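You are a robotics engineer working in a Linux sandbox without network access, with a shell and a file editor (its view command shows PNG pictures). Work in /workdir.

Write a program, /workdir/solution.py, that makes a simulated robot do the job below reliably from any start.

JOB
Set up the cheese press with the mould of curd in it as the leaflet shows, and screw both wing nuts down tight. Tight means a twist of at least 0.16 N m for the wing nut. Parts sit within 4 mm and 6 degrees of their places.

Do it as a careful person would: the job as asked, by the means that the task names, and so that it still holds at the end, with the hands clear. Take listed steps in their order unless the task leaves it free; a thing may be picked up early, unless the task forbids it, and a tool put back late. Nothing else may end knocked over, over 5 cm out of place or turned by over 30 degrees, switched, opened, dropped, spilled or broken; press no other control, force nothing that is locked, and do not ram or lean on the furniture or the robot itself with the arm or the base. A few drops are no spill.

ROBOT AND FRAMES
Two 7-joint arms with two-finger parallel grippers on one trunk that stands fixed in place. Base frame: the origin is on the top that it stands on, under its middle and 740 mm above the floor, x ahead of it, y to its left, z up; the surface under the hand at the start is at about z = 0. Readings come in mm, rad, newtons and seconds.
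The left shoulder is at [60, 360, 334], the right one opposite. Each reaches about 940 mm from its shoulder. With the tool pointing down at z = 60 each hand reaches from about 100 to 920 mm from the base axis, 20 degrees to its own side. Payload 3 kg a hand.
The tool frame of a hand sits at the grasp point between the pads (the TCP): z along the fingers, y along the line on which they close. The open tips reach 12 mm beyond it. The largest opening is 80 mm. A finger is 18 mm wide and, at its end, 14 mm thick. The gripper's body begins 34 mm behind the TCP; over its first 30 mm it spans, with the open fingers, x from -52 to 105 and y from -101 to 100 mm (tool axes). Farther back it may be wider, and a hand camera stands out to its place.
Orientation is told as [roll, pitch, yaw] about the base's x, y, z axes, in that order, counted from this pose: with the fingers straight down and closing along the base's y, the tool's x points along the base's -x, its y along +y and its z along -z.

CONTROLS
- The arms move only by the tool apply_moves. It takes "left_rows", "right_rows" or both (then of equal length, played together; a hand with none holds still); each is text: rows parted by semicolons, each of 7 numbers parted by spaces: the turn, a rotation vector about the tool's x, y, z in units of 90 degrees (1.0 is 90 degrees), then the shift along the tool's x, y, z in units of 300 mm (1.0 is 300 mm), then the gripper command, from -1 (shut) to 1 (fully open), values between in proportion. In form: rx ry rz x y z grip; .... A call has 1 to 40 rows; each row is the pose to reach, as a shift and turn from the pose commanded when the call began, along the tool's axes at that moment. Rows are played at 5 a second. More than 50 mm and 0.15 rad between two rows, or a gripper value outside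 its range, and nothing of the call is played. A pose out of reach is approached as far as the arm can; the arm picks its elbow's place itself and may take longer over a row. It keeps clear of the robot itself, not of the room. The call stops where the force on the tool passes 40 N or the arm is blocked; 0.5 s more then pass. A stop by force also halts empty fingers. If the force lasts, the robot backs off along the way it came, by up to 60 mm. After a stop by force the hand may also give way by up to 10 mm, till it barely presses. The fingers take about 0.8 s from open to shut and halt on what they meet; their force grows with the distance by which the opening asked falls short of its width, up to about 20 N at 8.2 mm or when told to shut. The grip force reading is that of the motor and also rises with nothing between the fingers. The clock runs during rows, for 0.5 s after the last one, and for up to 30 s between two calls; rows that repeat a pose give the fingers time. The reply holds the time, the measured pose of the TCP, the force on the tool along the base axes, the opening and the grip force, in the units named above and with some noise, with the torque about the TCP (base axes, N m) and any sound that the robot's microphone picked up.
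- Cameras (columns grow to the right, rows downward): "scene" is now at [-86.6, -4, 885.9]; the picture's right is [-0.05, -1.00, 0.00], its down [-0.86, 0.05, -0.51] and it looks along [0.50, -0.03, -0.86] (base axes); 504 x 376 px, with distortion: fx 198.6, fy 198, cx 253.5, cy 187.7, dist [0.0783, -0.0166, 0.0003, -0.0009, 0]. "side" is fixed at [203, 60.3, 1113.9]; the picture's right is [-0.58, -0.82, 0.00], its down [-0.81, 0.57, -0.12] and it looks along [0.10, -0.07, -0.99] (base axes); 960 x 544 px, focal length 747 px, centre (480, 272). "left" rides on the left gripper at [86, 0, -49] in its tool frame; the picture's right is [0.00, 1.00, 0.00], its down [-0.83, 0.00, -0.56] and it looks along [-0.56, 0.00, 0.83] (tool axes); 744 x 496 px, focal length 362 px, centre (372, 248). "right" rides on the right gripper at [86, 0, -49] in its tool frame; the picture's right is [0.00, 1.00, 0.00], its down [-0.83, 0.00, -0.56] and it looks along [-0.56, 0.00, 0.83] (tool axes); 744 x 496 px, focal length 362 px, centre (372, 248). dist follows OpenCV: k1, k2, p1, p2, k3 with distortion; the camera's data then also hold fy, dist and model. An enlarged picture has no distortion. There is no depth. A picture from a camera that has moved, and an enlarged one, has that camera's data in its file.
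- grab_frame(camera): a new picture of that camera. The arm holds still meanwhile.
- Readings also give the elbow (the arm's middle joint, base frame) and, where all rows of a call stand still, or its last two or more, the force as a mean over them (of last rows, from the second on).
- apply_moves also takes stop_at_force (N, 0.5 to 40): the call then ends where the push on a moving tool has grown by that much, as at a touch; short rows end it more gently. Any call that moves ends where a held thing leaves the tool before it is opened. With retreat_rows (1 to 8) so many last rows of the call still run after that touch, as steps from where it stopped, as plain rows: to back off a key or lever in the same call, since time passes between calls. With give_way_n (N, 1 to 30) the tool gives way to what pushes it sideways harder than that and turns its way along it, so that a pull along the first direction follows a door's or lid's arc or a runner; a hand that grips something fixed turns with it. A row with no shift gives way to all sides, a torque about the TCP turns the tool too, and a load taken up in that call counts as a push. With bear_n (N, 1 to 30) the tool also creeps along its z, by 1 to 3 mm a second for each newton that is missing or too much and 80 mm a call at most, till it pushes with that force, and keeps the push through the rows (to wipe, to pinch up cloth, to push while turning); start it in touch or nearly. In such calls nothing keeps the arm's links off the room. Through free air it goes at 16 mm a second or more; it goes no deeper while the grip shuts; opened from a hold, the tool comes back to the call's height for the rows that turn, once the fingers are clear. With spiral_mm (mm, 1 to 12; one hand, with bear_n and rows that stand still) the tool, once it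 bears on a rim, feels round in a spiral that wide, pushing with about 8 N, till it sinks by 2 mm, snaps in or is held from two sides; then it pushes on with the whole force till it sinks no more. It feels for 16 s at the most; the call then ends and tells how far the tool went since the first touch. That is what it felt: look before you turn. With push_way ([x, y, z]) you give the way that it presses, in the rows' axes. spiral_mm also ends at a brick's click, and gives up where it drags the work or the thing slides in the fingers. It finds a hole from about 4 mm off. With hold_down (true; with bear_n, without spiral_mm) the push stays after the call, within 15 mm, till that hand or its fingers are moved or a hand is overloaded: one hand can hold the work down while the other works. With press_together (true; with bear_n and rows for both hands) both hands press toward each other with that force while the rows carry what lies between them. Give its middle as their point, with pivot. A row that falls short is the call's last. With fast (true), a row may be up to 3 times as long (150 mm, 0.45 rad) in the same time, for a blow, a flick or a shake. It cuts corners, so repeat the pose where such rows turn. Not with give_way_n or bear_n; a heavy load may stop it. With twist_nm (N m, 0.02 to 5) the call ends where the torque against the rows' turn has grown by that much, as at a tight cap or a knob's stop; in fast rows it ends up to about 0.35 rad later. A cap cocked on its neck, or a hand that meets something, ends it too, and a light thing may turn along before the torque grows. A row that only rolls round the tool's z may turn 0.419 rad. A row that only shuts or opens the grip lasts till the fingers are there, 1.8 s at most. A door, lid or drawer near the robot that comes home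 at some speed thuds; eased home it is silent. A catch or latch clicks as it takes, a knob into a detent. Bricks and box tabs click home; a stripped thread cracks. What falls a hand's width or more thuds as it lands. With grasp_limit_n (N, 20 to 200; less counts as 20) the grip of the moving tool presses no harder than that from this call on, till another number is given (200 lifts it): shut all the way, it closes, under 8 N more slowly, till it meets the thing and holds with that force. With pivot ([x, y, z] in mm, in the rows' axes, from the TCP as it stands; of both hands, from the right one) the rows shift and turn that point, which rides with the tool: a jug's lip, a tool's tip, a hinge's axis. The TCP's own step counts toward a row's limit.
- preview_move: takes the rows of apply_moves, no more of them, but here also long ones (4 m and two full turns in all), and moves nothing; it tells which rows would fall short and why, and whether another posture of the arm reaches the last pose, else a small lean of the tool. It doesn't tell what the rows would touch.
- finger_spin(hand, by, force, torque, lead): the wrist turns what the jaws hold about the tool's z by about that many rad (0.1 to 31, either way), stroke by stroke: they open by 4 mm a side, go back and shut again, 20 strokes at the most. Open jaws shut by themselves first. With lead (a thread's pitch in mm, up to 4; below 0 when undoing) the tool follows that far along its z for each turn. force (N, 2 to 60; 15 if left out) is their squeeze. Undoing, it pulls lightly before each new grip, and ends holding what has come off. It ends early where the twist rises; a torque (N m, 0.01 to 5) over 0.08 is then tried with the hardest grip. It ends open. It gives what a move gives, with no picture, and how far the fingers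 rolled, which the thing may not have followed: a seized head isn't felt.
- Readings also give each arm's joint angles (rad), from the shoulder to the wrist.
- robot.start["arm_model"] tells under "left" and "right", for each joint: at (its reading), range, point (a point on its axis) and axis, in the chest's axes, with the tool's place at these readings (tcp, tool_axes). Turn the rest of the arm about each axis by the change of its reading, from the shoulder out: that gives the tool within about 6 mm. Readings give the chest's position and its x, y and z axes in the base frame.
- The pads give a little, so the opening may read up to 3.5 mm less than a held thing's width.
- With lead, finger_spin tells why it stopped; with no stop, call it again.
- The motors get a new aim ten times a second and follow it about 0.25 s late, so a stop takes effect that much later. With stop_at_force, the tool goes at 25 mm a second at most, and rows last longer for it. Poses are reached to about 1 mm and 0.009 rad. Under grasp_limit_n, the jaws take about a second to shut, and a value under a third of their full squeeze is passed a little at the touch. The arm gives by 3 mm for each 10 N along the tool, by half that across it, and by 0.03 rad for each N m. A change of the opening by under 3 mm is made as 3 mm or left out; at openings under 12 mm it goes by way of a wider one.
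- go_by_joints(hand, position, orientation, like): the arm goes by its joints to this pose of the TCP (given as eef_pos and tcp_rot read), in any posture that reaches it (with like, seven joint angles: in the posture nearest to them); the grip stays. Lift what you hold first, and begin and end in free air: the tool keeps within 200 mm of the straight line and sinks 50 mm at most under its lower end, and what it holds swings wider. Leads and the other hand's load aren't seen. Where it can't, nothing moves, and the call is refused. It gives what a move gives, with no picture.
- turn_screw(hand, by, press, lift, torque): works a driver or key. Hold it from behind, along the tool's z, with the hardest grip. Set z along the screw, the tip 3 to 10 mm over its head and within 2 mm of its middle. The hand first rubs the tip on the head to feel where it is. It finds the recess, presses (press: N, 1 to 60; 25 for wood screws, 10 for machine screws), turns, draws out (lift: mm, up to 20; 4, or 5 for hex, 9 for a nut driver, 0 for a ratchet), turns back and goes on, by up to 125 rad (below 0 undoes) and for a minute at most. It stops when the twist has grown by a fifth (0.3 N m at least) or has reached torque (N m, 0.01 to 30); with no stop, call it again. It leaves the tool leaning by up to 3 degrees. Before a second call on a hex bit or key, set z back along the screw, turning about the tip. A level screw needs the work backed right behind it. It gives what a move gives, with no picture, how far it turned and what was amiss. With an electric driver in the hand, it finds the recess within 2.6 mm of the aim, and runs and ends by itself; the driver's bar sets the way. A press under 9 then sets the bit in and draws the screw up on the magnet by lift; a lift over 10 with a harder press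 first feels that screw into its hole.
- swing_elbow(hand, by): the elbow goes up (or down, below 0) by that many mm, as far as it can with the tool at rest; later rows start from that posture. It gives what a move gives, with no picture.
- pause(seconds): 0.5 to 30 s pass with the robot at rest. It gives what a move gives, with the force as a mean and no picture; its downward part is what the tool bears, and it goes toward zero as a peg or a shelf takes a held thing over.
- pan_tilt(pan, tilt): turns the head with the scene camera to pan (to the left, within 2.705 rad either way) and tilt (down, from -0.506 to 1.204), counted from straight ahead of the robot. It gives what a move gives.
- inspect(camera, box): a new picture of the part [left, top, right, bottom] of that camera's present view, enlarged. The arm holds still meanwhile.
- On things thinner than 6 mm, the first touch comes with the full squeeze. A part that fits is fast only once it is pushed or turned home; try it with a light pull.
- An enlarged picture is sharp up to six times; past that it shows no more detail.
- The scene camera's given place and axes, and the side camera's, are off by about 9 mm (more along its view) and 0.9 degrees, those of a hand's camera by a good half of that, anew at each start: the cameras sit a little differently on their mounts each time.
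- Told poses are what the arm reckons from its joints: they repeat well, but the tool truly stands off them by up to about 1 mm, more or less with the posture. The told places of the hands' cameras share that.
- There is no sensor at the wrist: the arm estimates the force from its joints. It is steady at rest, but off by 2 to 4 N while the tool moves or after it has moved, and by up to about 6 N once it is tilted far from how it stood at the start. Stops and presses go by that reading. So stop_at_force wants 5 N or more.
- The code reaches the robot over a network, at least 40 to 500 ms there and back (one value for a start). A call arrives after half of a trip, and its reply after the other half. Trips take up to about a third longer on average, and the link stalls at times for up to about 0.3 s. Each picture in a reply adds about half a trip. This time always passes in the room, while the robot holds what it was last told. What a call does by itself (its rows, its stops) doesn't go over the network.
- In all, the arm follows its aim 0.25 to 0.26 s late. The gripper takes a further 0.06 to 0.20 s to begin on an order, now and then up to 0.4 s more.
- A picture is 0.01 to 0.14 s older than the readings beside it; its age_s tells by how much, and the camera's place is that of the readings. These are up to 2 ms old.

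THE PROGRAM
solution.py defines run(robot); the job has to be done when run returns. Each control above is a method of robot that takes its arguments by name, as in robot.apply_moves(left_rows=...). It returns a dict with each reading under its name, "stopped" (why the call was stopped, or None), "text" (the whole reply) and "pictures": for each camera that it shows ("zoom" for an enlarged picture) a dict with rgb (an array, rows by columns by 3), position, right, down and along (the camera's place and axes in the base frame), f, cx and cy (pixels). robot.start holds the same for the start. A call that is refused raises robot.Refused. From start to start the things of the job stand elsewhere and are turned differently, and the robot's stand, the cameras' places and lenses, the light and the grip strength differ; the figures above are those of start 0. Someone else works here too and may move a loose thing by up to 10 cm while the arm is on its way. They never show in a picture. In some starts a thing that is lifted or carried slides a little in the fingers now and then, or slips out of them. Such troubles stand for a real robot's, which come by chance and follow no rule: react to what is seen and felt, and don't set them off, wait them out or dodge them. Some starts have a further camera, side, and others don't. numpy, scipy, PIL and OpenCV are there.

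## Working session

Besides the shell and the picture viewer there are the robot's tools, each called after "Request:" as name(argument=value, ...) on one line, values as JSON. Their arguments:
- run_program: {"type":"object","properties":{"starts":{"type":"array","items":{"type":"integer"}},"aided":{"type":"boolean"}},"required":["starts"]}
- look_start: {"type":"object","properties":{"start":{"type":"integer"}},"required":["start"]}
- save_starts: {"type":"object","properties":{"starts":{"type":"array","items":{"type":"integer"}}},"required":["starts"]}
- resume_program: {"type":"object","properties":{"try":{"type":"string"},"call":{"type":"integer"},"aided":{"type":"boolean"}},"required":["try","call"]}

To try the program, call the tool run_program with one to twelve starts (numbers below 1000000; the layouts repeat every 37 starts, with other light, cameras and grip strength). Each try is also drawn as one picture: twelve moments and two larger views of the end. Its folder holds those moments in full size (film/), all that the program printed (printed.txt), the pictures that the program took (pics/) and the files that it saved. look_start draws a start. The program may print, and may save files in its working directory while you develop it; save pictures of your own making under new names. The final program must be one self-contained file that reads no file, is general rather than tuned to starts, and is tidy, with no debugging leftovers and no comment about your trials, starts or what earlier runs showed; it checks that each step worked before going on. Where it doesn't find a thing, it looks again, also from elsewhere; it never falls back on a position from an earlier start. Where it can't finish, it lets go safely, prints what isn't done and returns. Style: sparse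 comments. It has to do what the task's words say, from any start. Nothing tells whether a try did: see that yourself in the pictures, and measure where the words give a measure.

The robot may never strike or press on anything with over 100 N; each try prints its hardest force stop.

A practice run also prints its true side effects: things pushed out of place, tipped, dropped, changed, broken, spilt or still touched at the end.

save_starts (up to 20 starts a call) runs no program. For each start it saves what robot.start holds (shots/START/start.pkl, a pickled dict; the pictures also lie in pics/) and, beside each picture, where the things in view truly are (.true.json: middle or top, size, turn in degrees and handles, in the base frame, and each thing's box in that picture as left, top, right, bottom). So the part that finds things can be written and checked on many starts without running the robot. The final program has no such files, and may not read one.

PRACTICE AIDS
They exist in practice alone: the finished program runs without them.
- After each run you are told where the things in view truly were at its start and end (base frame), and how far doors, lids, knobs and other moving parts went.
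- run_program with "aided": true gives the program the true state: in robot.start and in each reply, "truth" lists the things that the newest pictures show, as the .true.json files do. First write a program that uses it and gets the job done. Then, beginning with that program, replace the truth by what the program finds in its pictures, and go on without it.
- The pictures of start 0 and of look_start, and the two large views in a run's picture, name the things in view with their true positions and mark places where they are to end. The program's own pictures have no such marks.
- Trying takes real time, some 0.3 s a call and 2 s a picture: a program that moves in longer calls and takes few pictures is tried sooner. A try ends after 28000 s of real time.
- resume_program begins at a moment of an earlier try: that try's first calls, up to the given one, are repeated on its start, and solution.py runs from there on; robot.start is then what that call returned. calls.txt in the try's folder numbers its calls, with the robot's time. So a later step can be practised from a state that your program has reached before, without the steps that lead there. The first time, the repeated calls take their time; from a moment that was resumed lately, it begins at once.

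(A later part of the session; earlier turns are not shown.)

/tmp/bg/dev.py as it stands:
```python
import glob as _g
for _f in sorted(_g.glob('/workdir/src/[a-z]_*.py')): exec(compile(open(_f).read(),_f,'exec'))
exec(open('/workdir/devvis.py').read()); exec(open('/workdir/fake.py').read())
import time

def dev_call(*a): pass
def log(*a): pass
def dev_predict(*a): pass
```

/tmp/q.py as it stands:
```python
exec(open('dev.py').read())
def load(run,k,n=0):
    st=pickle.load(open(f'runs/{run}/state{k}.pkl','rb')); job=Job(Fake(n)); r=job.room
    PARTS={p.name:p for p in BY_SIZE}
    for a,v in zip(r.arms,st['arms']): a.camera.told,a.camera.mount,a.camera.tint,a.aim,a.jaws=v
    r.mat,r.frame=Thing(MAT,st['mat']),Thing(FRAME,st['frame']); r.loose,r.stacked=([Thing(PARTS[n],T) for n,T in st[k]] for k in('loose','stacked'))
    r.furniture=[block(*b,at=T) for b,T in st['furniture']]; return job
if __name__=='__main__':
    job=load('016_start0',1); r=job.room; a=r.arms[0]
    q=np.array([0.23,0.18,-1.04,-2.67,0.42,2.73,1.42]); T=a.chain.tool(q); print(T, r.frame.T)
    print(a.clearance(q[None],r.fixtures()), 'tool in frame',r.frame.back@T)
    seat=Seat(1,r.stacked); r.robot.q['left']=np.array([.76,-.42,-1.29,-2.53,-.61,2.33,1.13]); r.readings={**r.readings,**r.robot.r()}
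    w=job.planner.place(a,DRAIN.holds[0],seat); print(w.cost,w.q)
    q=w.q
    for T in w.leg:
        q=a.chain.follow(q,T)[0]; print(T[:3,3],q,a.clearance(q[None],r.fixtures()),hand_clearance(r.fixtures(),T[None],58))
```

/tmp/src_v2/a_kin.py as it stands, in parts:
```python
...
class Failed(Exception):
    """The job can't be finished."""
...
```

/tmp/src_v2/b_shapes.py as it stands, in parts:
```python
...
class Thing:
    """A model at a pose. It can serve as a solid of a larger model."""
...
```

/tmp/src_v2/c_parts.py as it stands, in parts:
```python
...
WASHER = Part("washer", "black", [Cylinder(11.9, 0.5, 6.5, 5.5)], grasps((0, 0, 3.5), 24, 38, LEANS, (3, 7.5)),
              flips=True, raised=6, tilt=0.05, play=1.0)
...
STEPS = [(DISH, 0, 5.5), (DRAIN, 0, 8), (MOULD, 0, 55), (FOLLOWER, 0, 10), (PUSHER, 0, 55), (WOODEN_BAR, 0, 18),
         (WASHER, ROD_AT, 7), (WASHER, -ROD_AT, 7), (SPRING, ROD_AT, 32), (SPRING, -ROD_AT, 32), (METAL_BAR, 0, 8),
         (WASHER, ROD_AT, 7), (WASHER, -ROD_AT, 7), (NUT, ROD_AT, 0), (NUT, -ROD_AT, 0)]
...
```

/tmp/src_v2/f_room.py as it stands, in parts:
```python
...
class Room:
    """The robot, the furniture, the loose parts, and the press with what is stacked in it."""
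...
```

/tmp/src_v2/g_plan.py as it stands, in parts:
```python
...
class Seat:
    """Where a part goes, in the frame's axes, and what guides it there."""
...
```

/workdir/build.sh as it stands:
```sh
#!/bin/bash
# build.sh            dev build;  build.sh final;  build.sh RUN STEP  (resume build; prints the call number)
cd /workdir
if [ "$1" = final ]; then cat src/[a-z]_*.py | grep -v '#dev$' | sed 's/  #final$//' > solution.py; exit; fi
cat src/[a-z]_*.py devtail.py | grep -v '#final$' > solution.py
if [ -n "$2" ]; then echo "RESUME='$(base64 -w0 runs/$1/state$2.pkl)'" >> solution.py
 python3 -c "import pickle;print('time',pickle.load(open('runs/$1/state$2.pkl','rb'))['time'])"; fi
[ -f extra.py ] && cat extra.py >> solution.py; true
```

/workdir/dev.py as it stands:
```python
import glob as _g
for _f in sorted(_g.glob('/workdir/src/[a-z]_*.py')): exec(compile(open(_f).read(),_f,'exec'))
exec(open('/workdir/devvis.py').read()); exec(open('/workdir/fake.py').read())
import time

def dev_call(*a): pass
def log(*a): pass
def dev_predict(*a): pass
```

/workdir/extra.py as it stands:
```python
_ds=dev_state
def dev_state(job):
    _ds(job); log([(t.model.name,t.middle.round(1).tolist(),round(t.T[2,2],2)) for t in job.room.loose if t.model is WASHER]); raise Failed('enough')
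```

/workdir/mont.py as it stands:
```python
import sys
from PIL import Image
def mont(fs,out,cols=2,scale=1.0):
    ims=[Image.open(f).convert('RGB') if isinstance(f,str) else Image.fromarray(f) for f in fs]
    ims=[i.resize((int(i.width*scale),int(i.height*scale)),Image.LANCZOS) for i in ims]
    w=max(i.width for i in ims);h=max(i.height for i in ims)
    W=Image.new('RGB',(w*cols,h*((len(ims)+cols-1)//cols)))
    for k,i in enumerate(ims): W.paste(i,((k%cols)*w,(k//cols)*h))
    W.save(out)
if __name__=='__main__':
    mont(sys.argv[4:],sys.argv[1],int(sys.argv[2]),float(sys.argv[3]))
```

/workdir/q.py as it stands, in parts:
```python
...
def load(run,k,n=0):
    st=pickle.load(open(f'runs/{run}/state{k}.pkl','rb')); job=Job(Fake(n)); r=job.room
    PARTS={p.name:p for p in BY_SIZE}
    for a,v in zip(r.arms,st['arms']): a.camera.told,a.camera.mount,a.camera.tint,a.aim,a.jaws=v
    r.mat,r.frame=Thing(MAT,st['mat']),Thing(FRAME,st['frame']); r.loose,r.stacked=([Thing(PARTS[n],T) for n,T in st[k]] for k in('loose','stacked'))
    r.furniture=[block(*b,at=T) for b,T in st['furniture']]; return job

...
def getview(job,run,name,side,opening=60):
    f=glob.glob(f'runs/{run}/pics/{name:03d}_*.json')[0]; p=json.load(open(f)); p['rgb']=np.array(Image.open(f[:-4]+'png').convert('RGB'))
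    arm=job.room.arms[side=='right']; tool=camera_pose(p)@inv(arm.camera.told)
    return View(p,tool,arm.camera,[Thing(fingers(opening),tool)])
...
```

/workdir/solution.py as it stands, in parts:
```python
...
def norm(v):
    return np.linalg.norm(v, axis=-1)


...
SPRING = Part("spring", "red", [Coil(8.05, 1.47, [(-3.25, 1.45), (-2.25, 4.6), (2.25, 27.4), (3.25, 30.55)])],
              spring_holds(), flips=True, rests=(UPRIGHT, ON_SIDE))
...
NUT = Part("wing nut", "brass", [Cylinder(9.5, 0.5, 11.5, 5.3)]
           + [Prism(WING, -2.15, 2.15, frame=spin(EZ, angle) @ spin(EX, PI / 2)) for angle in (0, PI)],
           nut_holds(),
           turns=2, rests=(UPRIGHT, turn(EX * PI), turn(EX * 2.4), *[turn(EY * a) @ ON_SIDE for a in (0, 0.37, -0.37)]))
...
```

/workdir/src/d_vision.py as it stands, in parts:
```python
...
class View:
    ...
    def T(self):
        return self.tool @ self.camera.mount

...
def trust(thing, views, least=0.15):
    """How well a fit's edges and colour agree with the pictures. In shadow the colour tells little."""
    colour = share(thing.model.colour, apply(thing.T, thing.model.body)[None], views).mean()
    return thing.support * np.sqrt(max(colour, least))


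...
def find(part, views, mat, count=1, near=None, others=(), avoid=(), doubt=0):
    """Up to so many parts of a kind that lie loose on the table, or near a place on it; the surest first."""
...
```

```bash
cd /workdir && rm extra.py; cat runs/063_start851275/log.txt | tail -3 | cut -c1-250; cat > /tmp/w1.py <<'E'
exec(open('q.py').read())
import time
job=load('063_start851275',0,16); r=job.room; run='062_start851275'
pics=sorted((int(os.path.basename(f).split('_')[0]),os.path.basename(f).split('_')[1][:-4]) for f in glob.glob(f'runs/{run}/pics/*.png'))
for a,b,n in ((378,408,4),(597,624,3),(738,766,2),(907,936,1),(954,979,1),(999,1025,1),(1233,1262,1),(1273,1299,1)):
    views=[getview(job,run,k,s,80) for k,s in pics if a<=k<=b and s!='zoom']
    t0=time.time(); F=find(WASHER,views,r.mat,n,None,[r.frame],r.stand+r.furniture[1:2])
    print(a,len(views),[(t.middle.round(1).tolist(),int(np.degrees(np.arccos(abs(t.T[2,2])))),round(trust(t,views,0),2)) for t in F],round(time.time()-t0,1),flush=True)
E
sed -i '1i import os' /tmp/w1.py; python3 /tmp/w1.py
```

```text
[30]   posture right [-0.32  0.01  1.13 -2.06 -0.11  1.35 -0.02] got [-0.22 -0.    1.03 -2.06 -0.11  1.36 -0.03]
[41] === STEP 0 whey dish
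[41] [('washer', [366.4, -320.1, 23.4], np.float64(1.0)), ('washer', [419.4, -320.1, 23.3], np.float64(1.0)), ('washer', [313.4, -320.1, 23.5], np.float64(1.0)), ('washer', [260.4, -320.0, 23.7], np.float64(1.0))]
378 10 [([444.0, -315.5, 23.4], 32, np.float64(0.52)), ([367.4, -320.7, 25.6], 0, np.float64(0.49)), ([261.7, -320.5, 25.1], 4, np.float64(0.45)), ([314.6, -320.6, 25.4], 2, np.float64(0.45))] 2.8
597 10 [([313.8, -320.4, 24.0], 0, np.float64(0.56)), ([260.9, -320.5, 23.8], 2, np.float64(0.51))] 2.6
738 10 [([260.9, -320.1, 24.3], 1, np.float64(0.51)), ([366.5, -149.7, 27.0], 56, np.float64(0.19))] 2.1
907 10 [([237.7, -169.8, 22.9], 89, np.float64(0.45))] 1.7
954 10 [([237.6, -169.9, 23.6], 89, np.float64(0.48))] 2.1
999 10 [([237.6, -170.0, 23.3], 89, np.float64(0.46))] 1.8
1233 10 [([482.1, -239.6, 24.2], 89, np.float64(0.54))] 1.7
1273 10 [([482.0, -239.8, 24.4], 89, np.float64(0.5))] 1.8
```

```bash
cd /workdir && awk '$2>1300 && $2<1336' runs/062_start851275/calls.txt | tr '\n' ';'; cat > extra.py <<'E'
N=12
_dj=dev_job
def dev_job(robot):
    job=_dj(robot); r=job.room
    for a in r.arms: a.aim,a.jaws=a.T,a.opening
    for k in range(N): r.stacked.append(Thing(STEPS[k][0],Seat(k,r.stacked).T))
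    r.loose=[t for t in r.loose if t.model in [s[0] for s in STEPS[N:]] and t.model is not WASHER]
    return job
_lp=Room.list_parts
def _list(self,views,wanted):
    _lp(self,views,wanted); self.loose=[t for t in self.loose if t.model is not WASHER or abs(t.T[2,2])<.95 or t.middle[2]<20]
Room.list_parts=_list
_ds=dev_state
def dev_state(job):
    _ds(job)
    if job.progress>N: raise Failed('enough')
E
./build.sh 063_start851275 0
```

```text
881 1306.8 s go_by_joints;882 1308.2 s go_by_joints;883 1310.2 s apply_moves;884 1311.9 s go_by_joints;885 1313.5 s go_by_joints;886 1315.0 s go_by_joints;887 1315.9 s go_by_joints;888 1316.0 s inspect;889 1316.3 s grab_frame;890 1318.1 s apply_moves;891 1318.2 s inspect;892 1318.5 s grab_frame;893 1321.2 s apply_moves;894 1322.4 s apply_moves;895 1324.5 s go_by_joints;896 1326.2 s go_by_joints;897 1326.3 s grab_frame;898 1328.0 s go_by_joints;899 1329.7 s go_by_joints;900 1329.8 s grab_frame;901 1331.7 s go_by_joints;902 1333.4 s go_by_joints;903 1333.6 s grab_frame;904 1335.8 s go_by_joints;905 1335.9 s grab_frame;time 40.6
```

Request:
resume_program(try="062_start851275", call=880)

```text
start 851275: the program ran to its end; ended at 1402 s after 77 calls; force stops 0; side effects: none; picture: runs/064_start851275/film.png
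truly, at the start (base frame, mm): cheese press frame middle [318.0, 40.0, 135.0], turned -90.0 degrees; whey dish middle [305.0, 325.0, 24.0], turned -90.0 degrees; drain plate middle [462.0, 325.0, 23.0], turned -90.0 degrees; mould of curd middle [472.0, -225.0, 55.0], turned -90.0 degrees; round follower middle [212.0, -218.0, 23.0], turned -76.0 degrees; pusher block middle [312.0, -413.0, 20.0], turned 1.0 degrees; wooden press bar middle [380.0, 208.0, 31.0], turned 0.0 degrees; metal top bar middle [380.0, -128.0, 26.0], turned 0.0 degrees; thick washer middle [260.0, -320.0, 24.0], turned -90.0 degrees; thick washer middle [366.0, -320.0, 24.0], turned -90.0 degrees; pressure spring middle [177.0, 415.0, 16.0], turned 126.0 degrees; thick washer middle [313.0, -320.0, 24.0], turned -90.0 degrees; thick washer middle [419.0, -320.0, 24.0], turned -90.0 degrees; pressure spring middle [325.0, 430.0, 28.0], turned -90.0 degrees; wing nut middle [409.0, 470.0, 11.0], turned -54.0 degrees; wing nut middle [485.0, 449.0, 22.0], turned 95.0 degrees
truly, at the end (base frame, mm): cheese press frame middle [318.0, 40.0, 135.0], turned -90.0 degrees; whey dish middle [318.0, 40.0, 55.0], turned 120.0 degrees; drain plate middle [318.0, 40.0, 59.0], turned -105.0 degrees; mould of curd middle [317.0, 41.0, 98.0], turned -90.0 degrees; round follower middle [318.0, 42.0, 125.0], turned -134.0 degrees; pusher block middle [318.0, 42.0, 148.0], turned -169.0 degrees; wooden press bar middle [318.0, 41.0, 185.0], turned -90.0 degrees; metal top bar middle [318.0, 40.0, 237.0], turned 90.0 degrees; thick washer middle [318.0, 135.0, 244.0], turned -135.0 degrees; thick washer middle [318.0, 135.0, 197.0], turned 137.0 degrees; pressure spring middle [318.0, -55.0, 217.0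], turned 108.0 degrees; thick washer middle [318.0, -55.0, 197.0], turned -100.0 degrees; thick washer middle [319.0, -55.0, 244.0], turned 52.0 degrees; pressure spring middle [317.0, 135.0, 217.0], turned -71.0 degrees; wing nut middle [409.0, 470.0, 11.0], turned -55.0 degrees; wing nut middle [485.0, 446.0, 21.0], turned 95.0 degrees
Stopped: enough.
Not done: put in the wing nut, put in the wing nut, tighten a wing nut, tighten a wing nut, check both wing nuts again.
```

```bash
cd /workdir && grep -vE 'posture|route' runs/064_start851275/log.txt | cut -c1-160 | head -40; sed -i 's/^N=12/N=6/' extra.py; ./build.sh 063_start851275 0
```

```text
[41] === STEP 12 washer
[1336] listed [('washer', [237.0, -170.0, 23.0]), ('wing nut', [486.0, 446.0, 21.0]), ('wing nut', [409.0, 470.0, 12.0])]
[1356]   s1 locate 0.76/86 0.68
[1358]   s2 locate 0.76/85 0.70
[1359]   s3 locate 0.79/84 0.70
[1364]   s4 locate 0.80/85 0.74
[1366] pick washer left [ 236.57 -169.99   23.3 ] tilt 90.00 pitch 58.00
[1368] opening 22.40 24
[1372]   s5 hold 0.88/59 0.88 [-0.34 -0.36 -0.03  0.08 -0.1   0.13]
[1372] purchase 43 42
[1380]   s6 press 0.53/232 [ 0.32 -0.01 -0.   -0.   -0.    0.03]
[1384]   s7 hold 0.85/58 0.85 [ 0.06  0.02 -0.05  0.08 -0.08  0.13]
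[1384]   s8 guide 0.63/345 [-0.06 -0.25  0.73  0.   -0.   -0.  ]
[1387]   s9 hold 0.78/58 0.78 [-0.04 -0.03  0.04  0.05  0.06  0.09]
[1392] entry 0 [0. 0. 0.] -8.08 False
[1392]   s10 hold 0.73/59 0.73 [-0.06  0.02  0.02  0.02  0.14  0.03]
[1392] height washer 7.86 entry 16.00 drop 8.00
[1398]   s11 seated 0.66/131 0.51 [ 0.44 -0.04 -0.58 -0.04 -0.01  0.  ]
[1398] === STEP 13 wing nut
time 40.6
```

Request:
resume_program(try="062_start851275", call=366)

```text
start 851275: the program ran to its end; ended at 705 s after 71 calls; force stops 0; side effects: none; picture: runs/065_start851275/film.png
truly, at the start (base frame, mm): cheese press frame middle [318.0, 40.0, 135.0], turned -90.0 degrees; whey dish middle [305.0, 325.0, 24.0], turned -90.0 degrees; drain plate middle [462.0, 325.0, 23.0], turned -90.0 degrees; mould of curd middle [472.0, -225.0, 55.0], turned -90.0 degrees; round follower middle [212.0, -218.0, 23.0], turned -76.0 degrees; pusher block middle [312.0, -413.0, 20.0], turned 1.0 degrees; wooden press bar middle [380.0, 208.0, 31.0], turned 0.0 degrees; metal top bar middle [380.0, -128.0, 26.0], turned 0.0 degrees; thick washer middle [260.0, -320.0, 24.0], turned -90.0 degrees; thick washer middle [366.0, -320.0, 24.0], turned -90.0 degrees; pressure spring middle [177.0, 415.0, 16.0], turned 126.0 degrees; thick washer middle [313.0, -320.0, 24.0], turned -90.0 degrees; thick washer middle [419.0, -320.0, 24.0], turned -90.0 degrees; pressure spring middle [325.0, 430.0, 28.0], turned -90.0 degrees; wing nut middle [409.0, 470.0, 11.0], turned -54.0 degrees; wing nut middle [485.0, 449.0, 22.0], turned 95.0 degrees
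truly, at the end (base frame, mm): cheese press frame middle [318.0, 40.0, 135.0], turned -90.0 degrees; whey dish middle [318.0, 40.0, 55.0], turned 120.0 degrees; drain plate middle [318.0, 40.0, 59.0], turned -105.0 degrees; mould of curd middle [317.0, 40.0, 98.0], turned -90.0 degrees; round follower middle [318.0, 41.0, 125.0], turned -134.0 degrees; pusher block middle [318.0, 41.0, 148.0], turned -169.0 degrees; wooden press bar middle [319.0, 39.0, 185.0], turned -90.0 degrees; metal top bar middle [380.0, -128.0, 26.0], turned 0.0 degrees; thick washer middle [260.0, -320.0, 24.0], turned -90.0 degrees; thick washer middle [366.0, -320.0, 24.0], turned -90.0 degrees; pressure spring middle [177.0, 415.0, 16.0], turned 126.0 degrees; thick washer middle [313.0, -320.0, 24.0], turned -90.0 degrees; thick washer middle [318.0, 135.0, 197.0], turned 52.0 degrees; pressure spring middle [325.0, 430.0, 28.0], turned -90.0 degrees; wing nut middle [409.0, 470.0, 11.0], turned -55.0 degrees; wing nut middle [485.0, 446.0, 21.0], turned 95.0 degrees
Stopped: enough.
Not done: put in the washer, put in the spring, put in the spring, put in the metal bar, put in the washer, put in the washer, put in the wing nut, put in the wing nut, tighten a wing nut, tighten a wing nut, check both wing nuts again.
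```

```bash
cd /workdir && grep -vE 'posture|route' runs/065_start851275/log.txt | cut -c1-160 | head -30; rm extra.py; ./build.sh final; python3 /tmp/lint.py; diff /tmp/final_v2.py solution.py | grep -c '^[<>]'; cp solution.py /tmp/final_v3.py; cat > /tmp/w2.py <<'E'
import os
exec(open('q.py').read())
for d in sorted(glob.glob('runs/04[89]_*')+glob.glob('runs/055_*')):
    run=os.path.basename(d)
    job=load(run,0,int(run.split('start')[1])%37); r=job.room
    pics=sorted((int(os.path.basename(f).split('_')[0]),os.path.basename(f).split('_')[1][:-4]) for f in glob.glob(f'runs/{run}/pics/*.png'))
    pics=[(k,s) for k,s in pics if k>0 and s in('left','right')][:10]
    if len(pics)<10: continue
    views=[getview(job,run,k,s,80) for k,s in pics]
    F=find(WASHER,views,r.mat,4,None,[r.frame]+[t for t in r.loose if t.model not in (WASHER,SPRING,NUT)],r.stand+r.furniture[1:2])
    old=[t for t in r.loose if t.model is WASHER]
    print(run,[(round(float(min(norm(t.middle-o.middle) for o in old)),1),int(np.degrees(np.arccos(abs(t.T[2,2]))))) for t in F],flush=True)
E
timeout 200 python3 /tmp/w2.py
```

```text
[41] === STEP 6 washer
[642] listed [('metal bar', [380.0, -128.0, 25.0]), ('washer', [443.0, -315.0, 21.0]), ('spring', [325.0, 431.0, 28.0]), ('spring', [177.0, 416.0, 16.0]), ('win
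[662]   s1 locate 0.81/87 0.77
[664]   s2 locate 0.83/86 0.78
[666]   s3 locate 0.82/86 0.77
[670]   s4 locate 0.83/85 0.79
[672] pick washer right [ 442.65 -314.8    20.91] tilt 30.35 pitch 0.00
[674] opening 22.60 24
[678]   s5 hold 0.67/63 0.67 [ 0.11  0.27 -0.24 -0.85 -0.19 -0.  ]
[678] purchase 42 42
[682]   s6 press 0.60/270 [ 0.46 -0.17  0.   -0.    0.    0.21]
[685]   s7 hold 0.80/63 0.80 [ 0.12  0.03 -0.09 -0.41 -0.01 -0.  ]
[685]   s8 guide 0.55/404 [-0.02  0.45 -0.22  0.    0.    0.  ]
[688]   s9 hold 0.80/63 0.80 [ 0.08  0.01 -0.06 -0.17 -0.   -0.  ]
[692] entry 0 [0. 0. 0.] -8.17 False
[692]   s10 hold 0.63/63 0.63 [ 0.06 -0.01 -0.06 -0.04 -0.08  0.  ]
[694] height washer 28.39 entry 63.00 drop 24.00
[701]   s11 seated 0.78/135 0.53 [-0.37  0.06  0.52 -0.04 -0.01 -0.  ]
[701] === STEP 7 washer
once: []
undefined: set()
unused in own_edges {'eye'}
attrs never read set()
40
048_start105 [(1.1, 2), (1.1, 1), (0.6, 1), (0.6, 2)]
048_start107 [(0.5, 0), (0.5, 0), (0.5, 0), (0.7, 5)]
048_start108 [(0.3, 2), (0.7, 2), (0.7, 0), (0.5, 2)]
048_start109 [(0.7, 1), (0.9, 1), (0.5, 1), (0.5, 2)]
048_start110 [(0.8, 1), (0.8, 0), (1.3, 1), (1.1, 1)]
048_start140 [(0.6, 1), (0.4, 0), (0.4, 1), (0.6, 1)]
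048_start141 [(0.4, 5), (0.6, 4), (0.6, 1), (0.8, 4)]
048_start164 [(1.3, 4), (1.2, 3), (0.1, 0), (0.1, 1)]
049_start222 [(0.7, 0), (0.7, 0), (0.2, 1), (0.3, 2)]
049_start223 [(0.9, 0), (1.1, 0), (1.3, 2), (0.9, 1)]
049_start224 [(0.7, 2), (0.4, 1), (0.2, 1), (0.3, 1)]
049_start225 [(0.2, 1), (0.4, 0), (0.9, 1), (0.6, 1)]
049_start226 [(0.3, 1), (0.3, 1), (0.4, 0), (0.2, 2)]
049_start227 [(2.1, 3), (1.8, 1), (1.1, 1), (1.6, 1)]
049_start228 [(0.3, 1), (0.5, 2), (0.1, 2), (0.4, 2)]
049_start229 [(1.1, 1), (1.0, 1), (1.3, 2), (1.3, 2)]
055_start230 [(0.5, 0), (1.0, 0), (0.7, 0), (1.1, 2)]
055_start241 [(1.1, 0), (2.0, 2), (1.6, 2), (1.2, 4)]
055_start254 [(0.5, 2), (0.5, 0), (0.7, 1), (1.0, 1)]
055_start596484 [(0.9, 2), (0.6, 1), (0.8, 3), (1.4, 0)]
```

```bash
cd /workdir && cp -r src /tmp/src_v3
python3 -c "
import random
s=[680070,892649]+[random.SystemRandom().randrange(1000,1000000) for _ in range(10)]
print([(a,a%37) for a in s])"; cmp solution.py /tmp/final_v3.py && echo same
```

```text
[(680070, 10), (892649, 24), (493304, 20), (280297, 22), (651807, 15), (448556, 5), (910507, 11), (5742, 7), (582426, 9), (155073, 6), (57397, 10), (758612, 1)]
same
```

Request:
run_program(starts=[680070,892649,493304,280297,651807,448556])

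```text
start 680070: the program ran to its end; ended at 2153 s after 1322 calls; force stops 0; side effects: none; picture: runs/066_start680070/film.png
truly, at the start (base frame, mm): cheese press frame middle [318.0, -60.0, 135.0], turned -90.0 degrees; whey dish middle [184.0, 231.0, 19.0], turned 165.0 degrees; drain plate middle [462.0, 225.0, 23.0], turned -90.0 degrees; mould of curd middle [553.0, -343.0, 52.0], turned -96.0 degrees; round follower middle [285.0, -320.0, 26.0], turned -90.0 degrees; pusher block middle [488.0, -457.0, 40.0], turned 86.0 degrees; wooden press bar middle [380.0, 108.0, 31.0], turned 0.0 degrees; metal top bar middle [380.0, -228.0, 26.0], turned 0.0 degrees; thick washer middle [260.0, -420.0, 24.0], turned -90.0 degrees; thick washer middle [366.0, -420.0, 24.0], turned -90.0 degrees; pressure spring middle [197.0, 43.0, 16.0], turned -28.0 degrees; thick washer middle [313.0, -420.0, 24.0], turned -90.0 degrees; thick washer middle [419.0, -420.0, 24.0], turned -90.0 degrees; pressure spring middle [325.0, 330.0, 28.0], turned -90.0 degrees; wing nut middle [413.0, 348.0, 22.0], turned 20.0 degrees; wing nut middle [495.0, 372.0, 11.0], turned -161.0 degrees
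truly, at the end (base frame, mm): cheese press frame middle [318.0, -60.0, 135.0], turned -90.0 degrees; whey dish middle [318.0, -60.0, 55.0], turned 17.0 degrees; drain plate middle [318.0, -60.0, 59.0], turned 164.0 degrees; mould of curd middle [318.0, -60.0, 98.0], turned -65.0 degrees; round follower middle [318.0, -60.0, 125.0], turned 91.0 degrees; pusher block middle [318.0, -60.0, 148.0], turned 74.0 degrees; wooden press bar middle [319.0, -60.0, 185.0], turned -90.0 degrees; metal top bar middle [319.0, -60.0, 237.0], turned 90.0 degrees; thick washer middle [318.0, -155.0, 244.0], turned -104.0 degrees; thick washer middle [318.0, -155.0, 197.0], turned -66.0 degrees; pressure spring middle [319.0, -155.0, 217.0], turned 124.0 degrees; thick washer middle [319.0, 36.0, 244.0], turned 163.0 degrees; thick washer middle [318.0, 35.0, 197.0], turned -88.0 degrees; pressure spring middle [319.0, 34.0, 217.0], turned -140.0 degrees; wing nut middle [319.0, 35.0, 262.0], turned -61.0 degrees; wing nut middle [318.0, -155.0, 262.0], turned 105.0 degrees
The press is set up and tight.

start 892649: the program ran to its end; ended at 1550 s after 1060 calls; force stops 0; side effects: none; picture: runs/066_start892649/film.png
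truly, at the start (base frame, mm): cheese press frame middle [310.0, -37.0, 135.0], turned 171.0 degrees; whey dish middle [305.0, 275.0, 24.0], turned -90.0 degrees; drain plate middle [462.0, 275.0, 23.0], turned -90.0 degrees; mould of curd middle [527.0, -319.0, 55.0], turned -21.0 degrees; round follower middle [263.0, -272.0, 26.0], turned -113.0 degrees; pusher block middle [514.0, -467.0, 20.0], turned 174.0 degrees; wooden press bar middle [380.0, 158.0, 31.0], turned 0.0 degrees; metal top bar middle [380.0, -178.0, 26.0], turned 0.0 degrees; thick washer middle [260.0, -370.0, 24.0], turned -90.0 degrees; thick washer middle [366.0, -370.0, 24.0], turned -90.0 degrees; pressure spring middle [209.0, 135.0, 16.0], turned 5.0 degrees; thick washer middle [313.0, -370.0, 24.0], turned -90.0 degrees; thick washer middle [419.0, -370.0, 24.0], turned -90.0 degrees; pressure spring middle [366.0, 408.0, 28.0], turned 147.0 degrees; wing nut middle [440.0, 403.0, 22.0], turned -21.0 degrees; wing nut middle [490.0, 377.0, 24.0], turned -90.0 degrees
truly, at the end (base frame, mm): cheese press frame middle [313.0, -48.0, 135.0], turned 159.0 degrees; whey dish middle [313.0, -49.0, 55.0], turned -112.0 degrees; drain plate middle [313.0, -48.0, 59.0], turned 98.0 degrees; mould of curd middle [313.0, -48.0, 98.0], turned -87.0 degrees; round follower middle [314.0, -48.0, 125.0], turned 60.0 degrees; pusher block middle [314.0, -48.0, 148.0], turned -167.0 degrees; wooden press bar middle [313.0, -49.0, 185.0], turned -21.0 degrees; metal top bar middle [313.0, -48.0, 237.0], turned -22.0 degrees; thick washer middle [401.0, -83.0, 244.0], turned -106.0 degrees; thick washer middle [402.0, -83.0, 197.0], turned -179.0 degrees; pressure spring middle [401.0, -84.0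, 217.0], turned -75.0 degrees; thick washer middle [224.0, -14.0, 244.0], turned 95.0 degrees; thick washer middle [224.0, -14.0, 197.0], turned -88.0 degrees; pressure spring middle [225.0, -13.0, 217.0], turned -178.0 degrees; wing nut middle [402.0, -83.0, 262.0], turned 84.0 degrees; wing nut middle [225.0, -14.0, 262.0], turned -81.0 degrees
The press is set up and tight.

start 493304: the program ran to its end; ended at 1850 s after 1188 calls; force stops 0; side effects: none; picture: runs/066_start493304/film.png
truly, at the start (base frame, mm): cheese press frame middle [318.0, 40.0, 135.0], turned -90.0 degrees; whey dish middle [305.0, 325.0, 24.0], turned -90.0 degrees; drain plate middle [462.0, 325.0, 23.0], turned -90.0 degrees; mould of curd middle [523.0, -235.0, 55.0], turned -142.0 degrees; round follower middle [187.0, -178.0, 20.0], turned -1.0 degrees; pusher block middle [375.0, -256.0, 40.0], turned 177.0 degrees; wooden press bar middle [380.0, 208.0, 31.0], turned 0.0 degrees; metal top bar middle [380.0, -128.0, 26.0], turned 0.0 degrees; thick washer middle [260.0, -320.0, 24.0], turned -90.0 degrees; thick washer middle [366.0, -320.0, 24.0], turned -90.0 degrees; pressure spring middle [182.0, 390.0, 16.0], turned -2.0 degrees; thick washer middle [313.0, -320.0, 24.0], turned -90.0 degrees; thick washer middle [419.0, -320.0, 24.0], turned -90.0 degrees; pressure spring middle [369.0, 487.0, 10.0], turned -1.0 degrees; wing nut middle [445.0, 471.0, 11.0], turned -86.0 degrees; wing nut middle [506.0, 432.0, 22.0], turned 147.0 degrees
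truly, at the end (base frame, mm): cheese press frame middle [318.0, 40.0, 135.0], turned -90.0 degrees; whey dish middle [318.0, 40.0, 55.0], turned 119.0 degrees; drain plate middle [318.0, 40.0, 59.0], turned -105.0 degrees; mould of curd middle [318.0, 40.0, 98.0], turned -127.0 degrees; round follower middle [318.0, 40.0, 125.0], turned -59.0 degrees; pusher block middle [318.0, 41.0, 148.0], turned 128.0 degrees; wooden press bar middle [318.0, 41.0, 185.0], turned -90.0 degrees; metal top bar middle [319.0, 41.0, 237.0], turned -90.0 degrees; thick washer middle [318.0, -55.0, 244.0], turned -45.0 degrees; thick washer middle [319.0, 135.0, 244.0], turned 15.0 degrees; pressure spring middle [318.0, -54.0, 217.0], turned -12.0 degrees; thick washer middle [317.0, -54.0, 197.0], turned 75.0 degrees; thick washer middle [318.0, 136.0, 197.0], turned -126.0 degrees; pressure spring middle [318.0, 136.0, 217.0], turned 63.0 degrees; wing nut middle [318.0, -55.0, 262.0], turned -45.0 degrees; wing nut middle [318.0, 135.0, 262.0], turned -61.0 degrees
The press is set up and tight.

start 280297: the program ran to its end; ended at 2117 s after 1182 calls; force stops 0; side effects: none; picture: runs/066_start280297/film.png
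truly, at the start (base frame, mm): cheese press frame middle [318.0, 140.0, 135.0], turned -90.0 degrees; whey dish middle [185.0, 555.0, 19.0], turned -62.0 degrees; drain plate middle [462.0, 425.0, 23.0], turned -90.0 degrees; mould of curd middle [520.0, -132.0, 55.0], turned 101.0 degrees; round follower middle [175.0, -59.0, 14.0], turned -180.0 degrees; pusher block middle [576.0, -245.0, 20.0], turned 90.0 degrees; wooden press bar middle [380.0, 308.0, 31.0], turned 0.0 degrees; metal top bar middle [380.0, -28.0, 26.0], turned 0.0 degrees; thick washer middle [260.0, -220.0, 24.0], turned -90.0 degrees; thick washer middle [366.0, -220.0, 24.0], turned -90.0 degrees; pressure spring middle [187.0, 409.0, 16.0], turned 112.0 degrees; thick washer middle [313.0, -220.0, 24.0], turned -90.0 degrees; thick washer middle [419.0, -220.0, 24.0], turned -90.0 degrees; pressure spring middle [373.0, 570.0, 16.0], turned 7.0 degrees; wing nut middle [417.0, 569.0, 11.0], turned 59.0 degrees; wing nut middle [511.0, 543.0, 21.0], turned -100.0 degrees
truly, at the end (base frame, mm): cheese press frame middle [318.0, 140.0, 135.0], turned -90.0 degrees; whey dish middle [318.0, 141.0, 55.0], turned -142.0 degrees; drain plate middle [316.0, 141.0, 59.0], turned -135.0 degrees; mould of curd middle [317.0, 141.0, 98.0], turned -143.0 degrees; round follower middle [317.0, 141.0, 125.0], turned 150.0 degrees; pusher block middle [317.0, 141.0, 148.0], turned 145.0 degrees; wooden press bar middle [318.0, 140.0, 185.0], turned -90.0 degrees; metal top bar middle [318.0, 140.0, 237.0], turned 90.0 degrees; thick washer middle [318.0, 235.0, 197.0], turned -120.0 degrees; thick washer middle [318.0, 44.0, 244.0], turned 179.0 degrees; pressure spring middle [319.0, 46.0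, 217.0], turned 142.0 degrees; thick washer middle [318.0, 45.0, 197.0], turned 2.0 degrees; thick washer middle [318.0, 236.0, 244.0], turned 45.0 degrees; pressure spring middle [317.0, 235.0, 217.0], turned -71.0 degrees; wing nut middle [318.0, 45.0, 262.0], turned -75.0 degrees; wing nut middle [318.0, 235.0, 262.0], turned -89.0 degrees
The press is set up and tight.

start 651807: the program ran to its end; ended at 1580 s after 1167 calls; force stops 0; side effects: none; picture: runs/066_start651807/film.png
truly, at the start (base frame, mm): cheese press frame middle [318.0, -10.0, 135.0], turned -90.0 degrees; whey dish middle [305.0, 275.0, 24.0], turned -90.0 degrees; drain plate middle [462.0, 275.0, 23.0], turned -90.0 degrees; mould of curd middle [526.0, -276.0, 55.0], turned 99.0 degrees; round follower middle [206.0, -278.0, 22.0], turned 159.0 degrees; pusher block middle [570.0, -474.0, 20.0], turned 38.0 degrees; wooden press bar middle [380.0, 158.0, 31.0], turned 0.0 degrees; metal top bar middle [380.0, -178.0, 26.0], turned 0.0 degrees; thick washer middle [260.0, -370.0, 24.0], turned -90.0 degrees; thick washer middle [366.0, -370.0, 24.0], turned -90.0 degrees; pressure spring middle [184.0, 340.0, 16.0], turned -124.0 degrees; thick washer middle [313.0, -370.0, 24.0], turned -90.0 degrees; thick washer middle [419.0, -370.0, 24.0], turned -90.0 degrees; pressure spring middle [334.0, 403.0, 28.0], turned 141.0 degrees; wing nut middle [420.0, 377.0, 24.0], turned -90.0 degrees; wing nut middle [490.0, 377.0, 24.0], turned -90.0 degrees
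truly, at the end (base frame, mm): cheese press frame middle [318.0, -10.0, 135.0], turned -90.0 degrees; whey dish middle [319.0, -10.0, 55.0], turned -89.0 degrees; drain plate middle [318.0, -10.0, 59.0], turned -105.0 degrees; mould of curd middle [318.0, -10.0, 98.0], turned 114.0 degrees; round follower middle [319.0, -9.0, 125.0], turned -155.0 degrees; pusher block middle [319.0, -8.0, 148.0], turned 57.0 degrees; wooden press bar middle [318.0, -10.0, 185.0], turned 90.0 degrees; metal top bar middle [318.0, -10.0, 237.0], turned 90.0 degrees; thick washer middle [318.0, -106.0, 244.0], turned -168.0 degrees; thick washer middle [317.0, 85.0, 197.0], turned -20.0 degrees; pressure spring middle [318.0, -104.0, 217.0], turned -62.0 degrees; thick washer middle [318.0, 84.0, 244.0], turned -163.0 degrees; thick washer middle [318.0, -105.0, 197.0], turned -118.0 degrees; pressure spring middle [318.0, 85.0, 217.0], turned 135.0 degrees; wing nut middle [318.0, 85.0, 262.0], turned -90.0 degrees; wing nut middle [318.0, -105.0, 262.0], turned -60.0 degrees
The press is set up and tight.

start 448556: the program ran to its end; ended at 2015 s after 1083 calls; force stops 0; side effects: none; picture: runs/066_start448556/film.png
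truly, at the start (base frame, mm): cheese press frame middle [307.0, 1.0, 135.0], turned -11.0 degrees; whey dish middle [305.0, 325.0, 24.0], turned -90.0 degrees; drain plate middle [462.0, 325.0, 23.0], turned -90.0 degrees; mould of curd middle [527.0, -247.0, 55.0], turned 80.0 degrees; round follower middle [180.0, -175.0, 20.0], turned -178.0 degrees; pusher block middle [471.0, -418.0, 20.0], turned 3.0 degrees; wooden press bar middle [380.0, 208.0, 31.0], turned 0.0 degrees; metal top bar middle [380.0, -128.0, 26.0], turned 0.0 degrees; thick washer middle [260.0, -320.0, 24.0], turned -90.0 degrees; thick washer middle [366.0, -320.0, 24.0], turned -90.0 degrees; pressure spring middle [177.0, 228.0, 16.0], turned 88.0 degrees; thick washer middle [313.0, -320.0, 24.0], turned -90.0 degrees; thick washer middle [419.0, -320.0, 24.0], turned -90.0 degrees; pressure spring middle [376.0, 456.0, 28.0], turned -72.0 degrees; wing nut middle [420.0, 427.0, 24.0], turned -90.0 degrees; wing nut middle [498.0, 460.0, 22.0], turned -145.0 degrees
truly, at the end (base frame, mm): cheese press frame middle [307.0, 1.0, 135.0], turned -11.0 degrees; whey dish middle [307.0, 0.0, 55.0], turned -87.0 degrees; drain plate middle [307.0, 0.0, 59.0], turned 124.0 degrees; mould of curd middle [306.0, 0.0, 98.0], turned 38.0 degrees; round follower middle [306.0, 0.0, 125.0], turned 172.0 degrees; pusher block middle [306.0, 0.0, 148.0], turned 0.0 degrees; wooden press bar middle [306.0, 1.0, 185.0], turned -11.0 degrees; metal top bar middle [306.0, 0.0, 237.0], turned -12.0 degrees; thick washer middle [400.0, -19.0, 244.0], turned -177.0 degrees; thick washer middle [214.0, 19.0, 244.0], turned 142.0 degrees; pressure spring middle [399.0, -18.0, 217.0], turned 91.0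 degrees; thick washer middle [399.0, -18.0, 197.0], turned -71.0 degrees; thick washer middle [213.0, 20.0, 197.0], turned -115.0 degrees; pressure spring middle [214.0, 20.0, 217.0], turned -87.0 degrees; wing nut middle [214.0, 20.0, 261.0], turned -57.0 degrees; wing nut middle [400.0, -18.0, 262.0], turned 109.0 degrees
The press is set up and tight.
```

```bash
cd /workdir; cmp solution.py /tmp/final_v3.py && echo same; ls runs/066_start892649/film
```

```text
same
00_0s.png
01_33s.png
02_106s.png
03_157s.png
04_256s.png
05_362s.png
06_560s.png
07_772s.png
08_958s.png
09_1120s.png
10_1377s.png
11_1550s.png
```

View /workdir/runs/066_start892649/film.png

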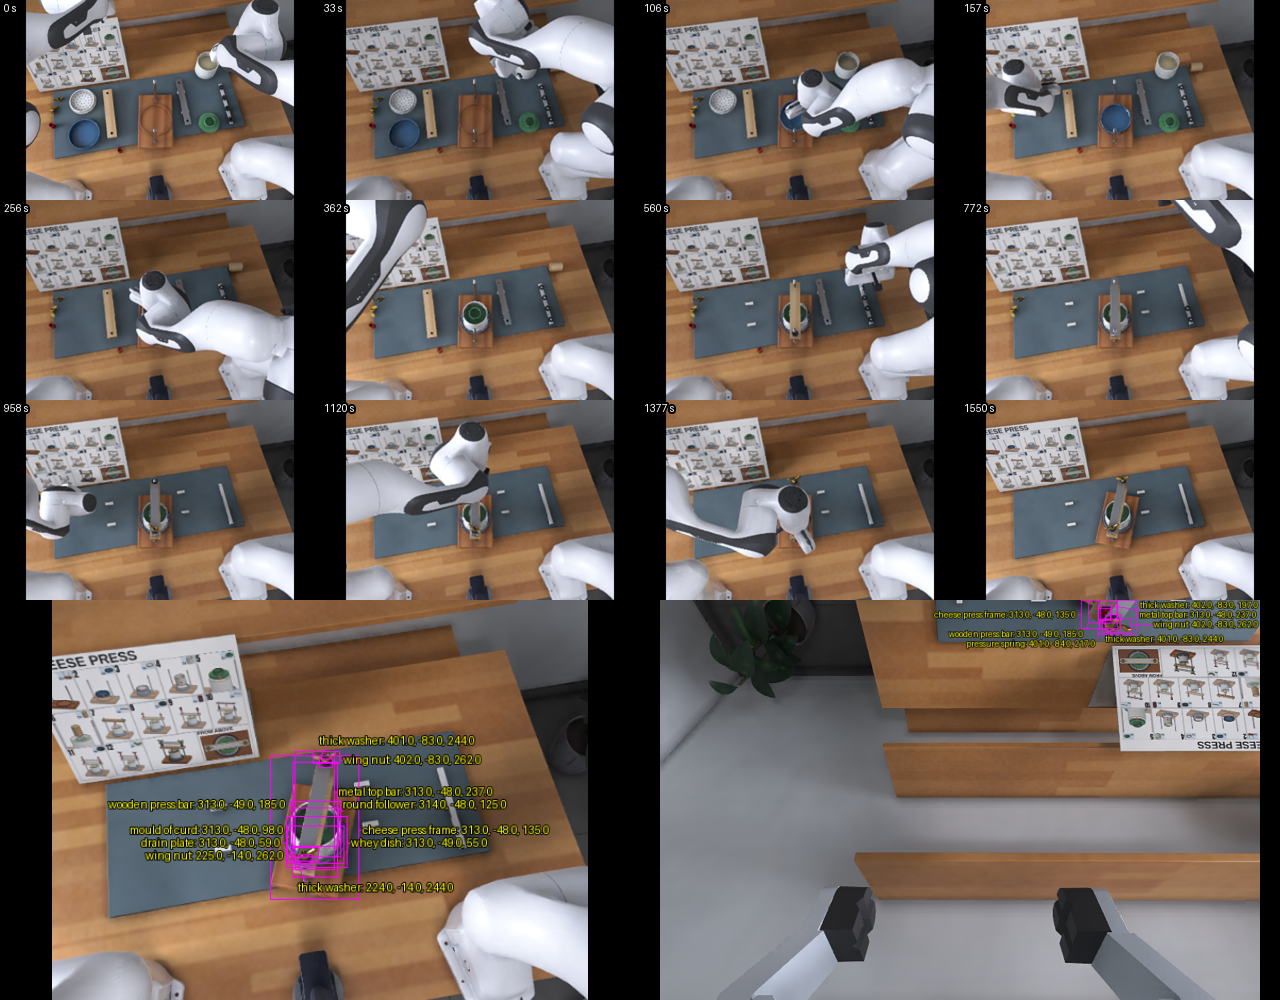

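```bash
cd /workdir && python3 - <<'E'
import cv2,numpy as np,glob,os
def last(run,n,kinds):
    fs=sorted(glob.glob(f'runs/{run}/pics/*.png'),key=lambda f:int(os.path.basename(f).split('_')[0]))
    return [f for f in fs if any(k in f for k in kinds)][-n:]
fs=last('062_start383302',3,('left','right'))+last('062_start383302',6,('zoom',))[::2]+last('066_start892649',3,('left','right'))+last('066_start892649',6,('zoom',))[::2]
print([os.path.basename(f) for f in fs])
ims=[cv2.resize(cv2.imread(f),(558,372),interpolation=cv2.INTER_AREA) for f in fs]
cv2.imwrite('v/m.png',np.vstack([np.hstack(ims[i:i+3]) for i in range(0,12,3)]))
E
cat runs/066_start892649/printed.txt; cmp solution.py runs/066_start892649/solution.py && echo "solution.py is the file that ran"; grep -cE 'dev_|log\(|#dev|open\(|pickle.load' solution.py; grep -nE 'dev_|log\(|#dev|open\(|pickle' solution.py
```

```text
['1141_right.png', '1294_right.png', '1315_left.png', '1143_zoom.png', '1296_zoom.png', '1317_zoom.png', '1076_left.png', '1079_left.png', '1102_right.png', '911_zoom.png', '1081_zoom.png', '1104_zoom.png']
The press is set up and tight.
solution.py is the file that ran
1
620:    red, green, blue = np.moveaxis(np.log(rgb + np.float32(4)), -1, 0)
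```

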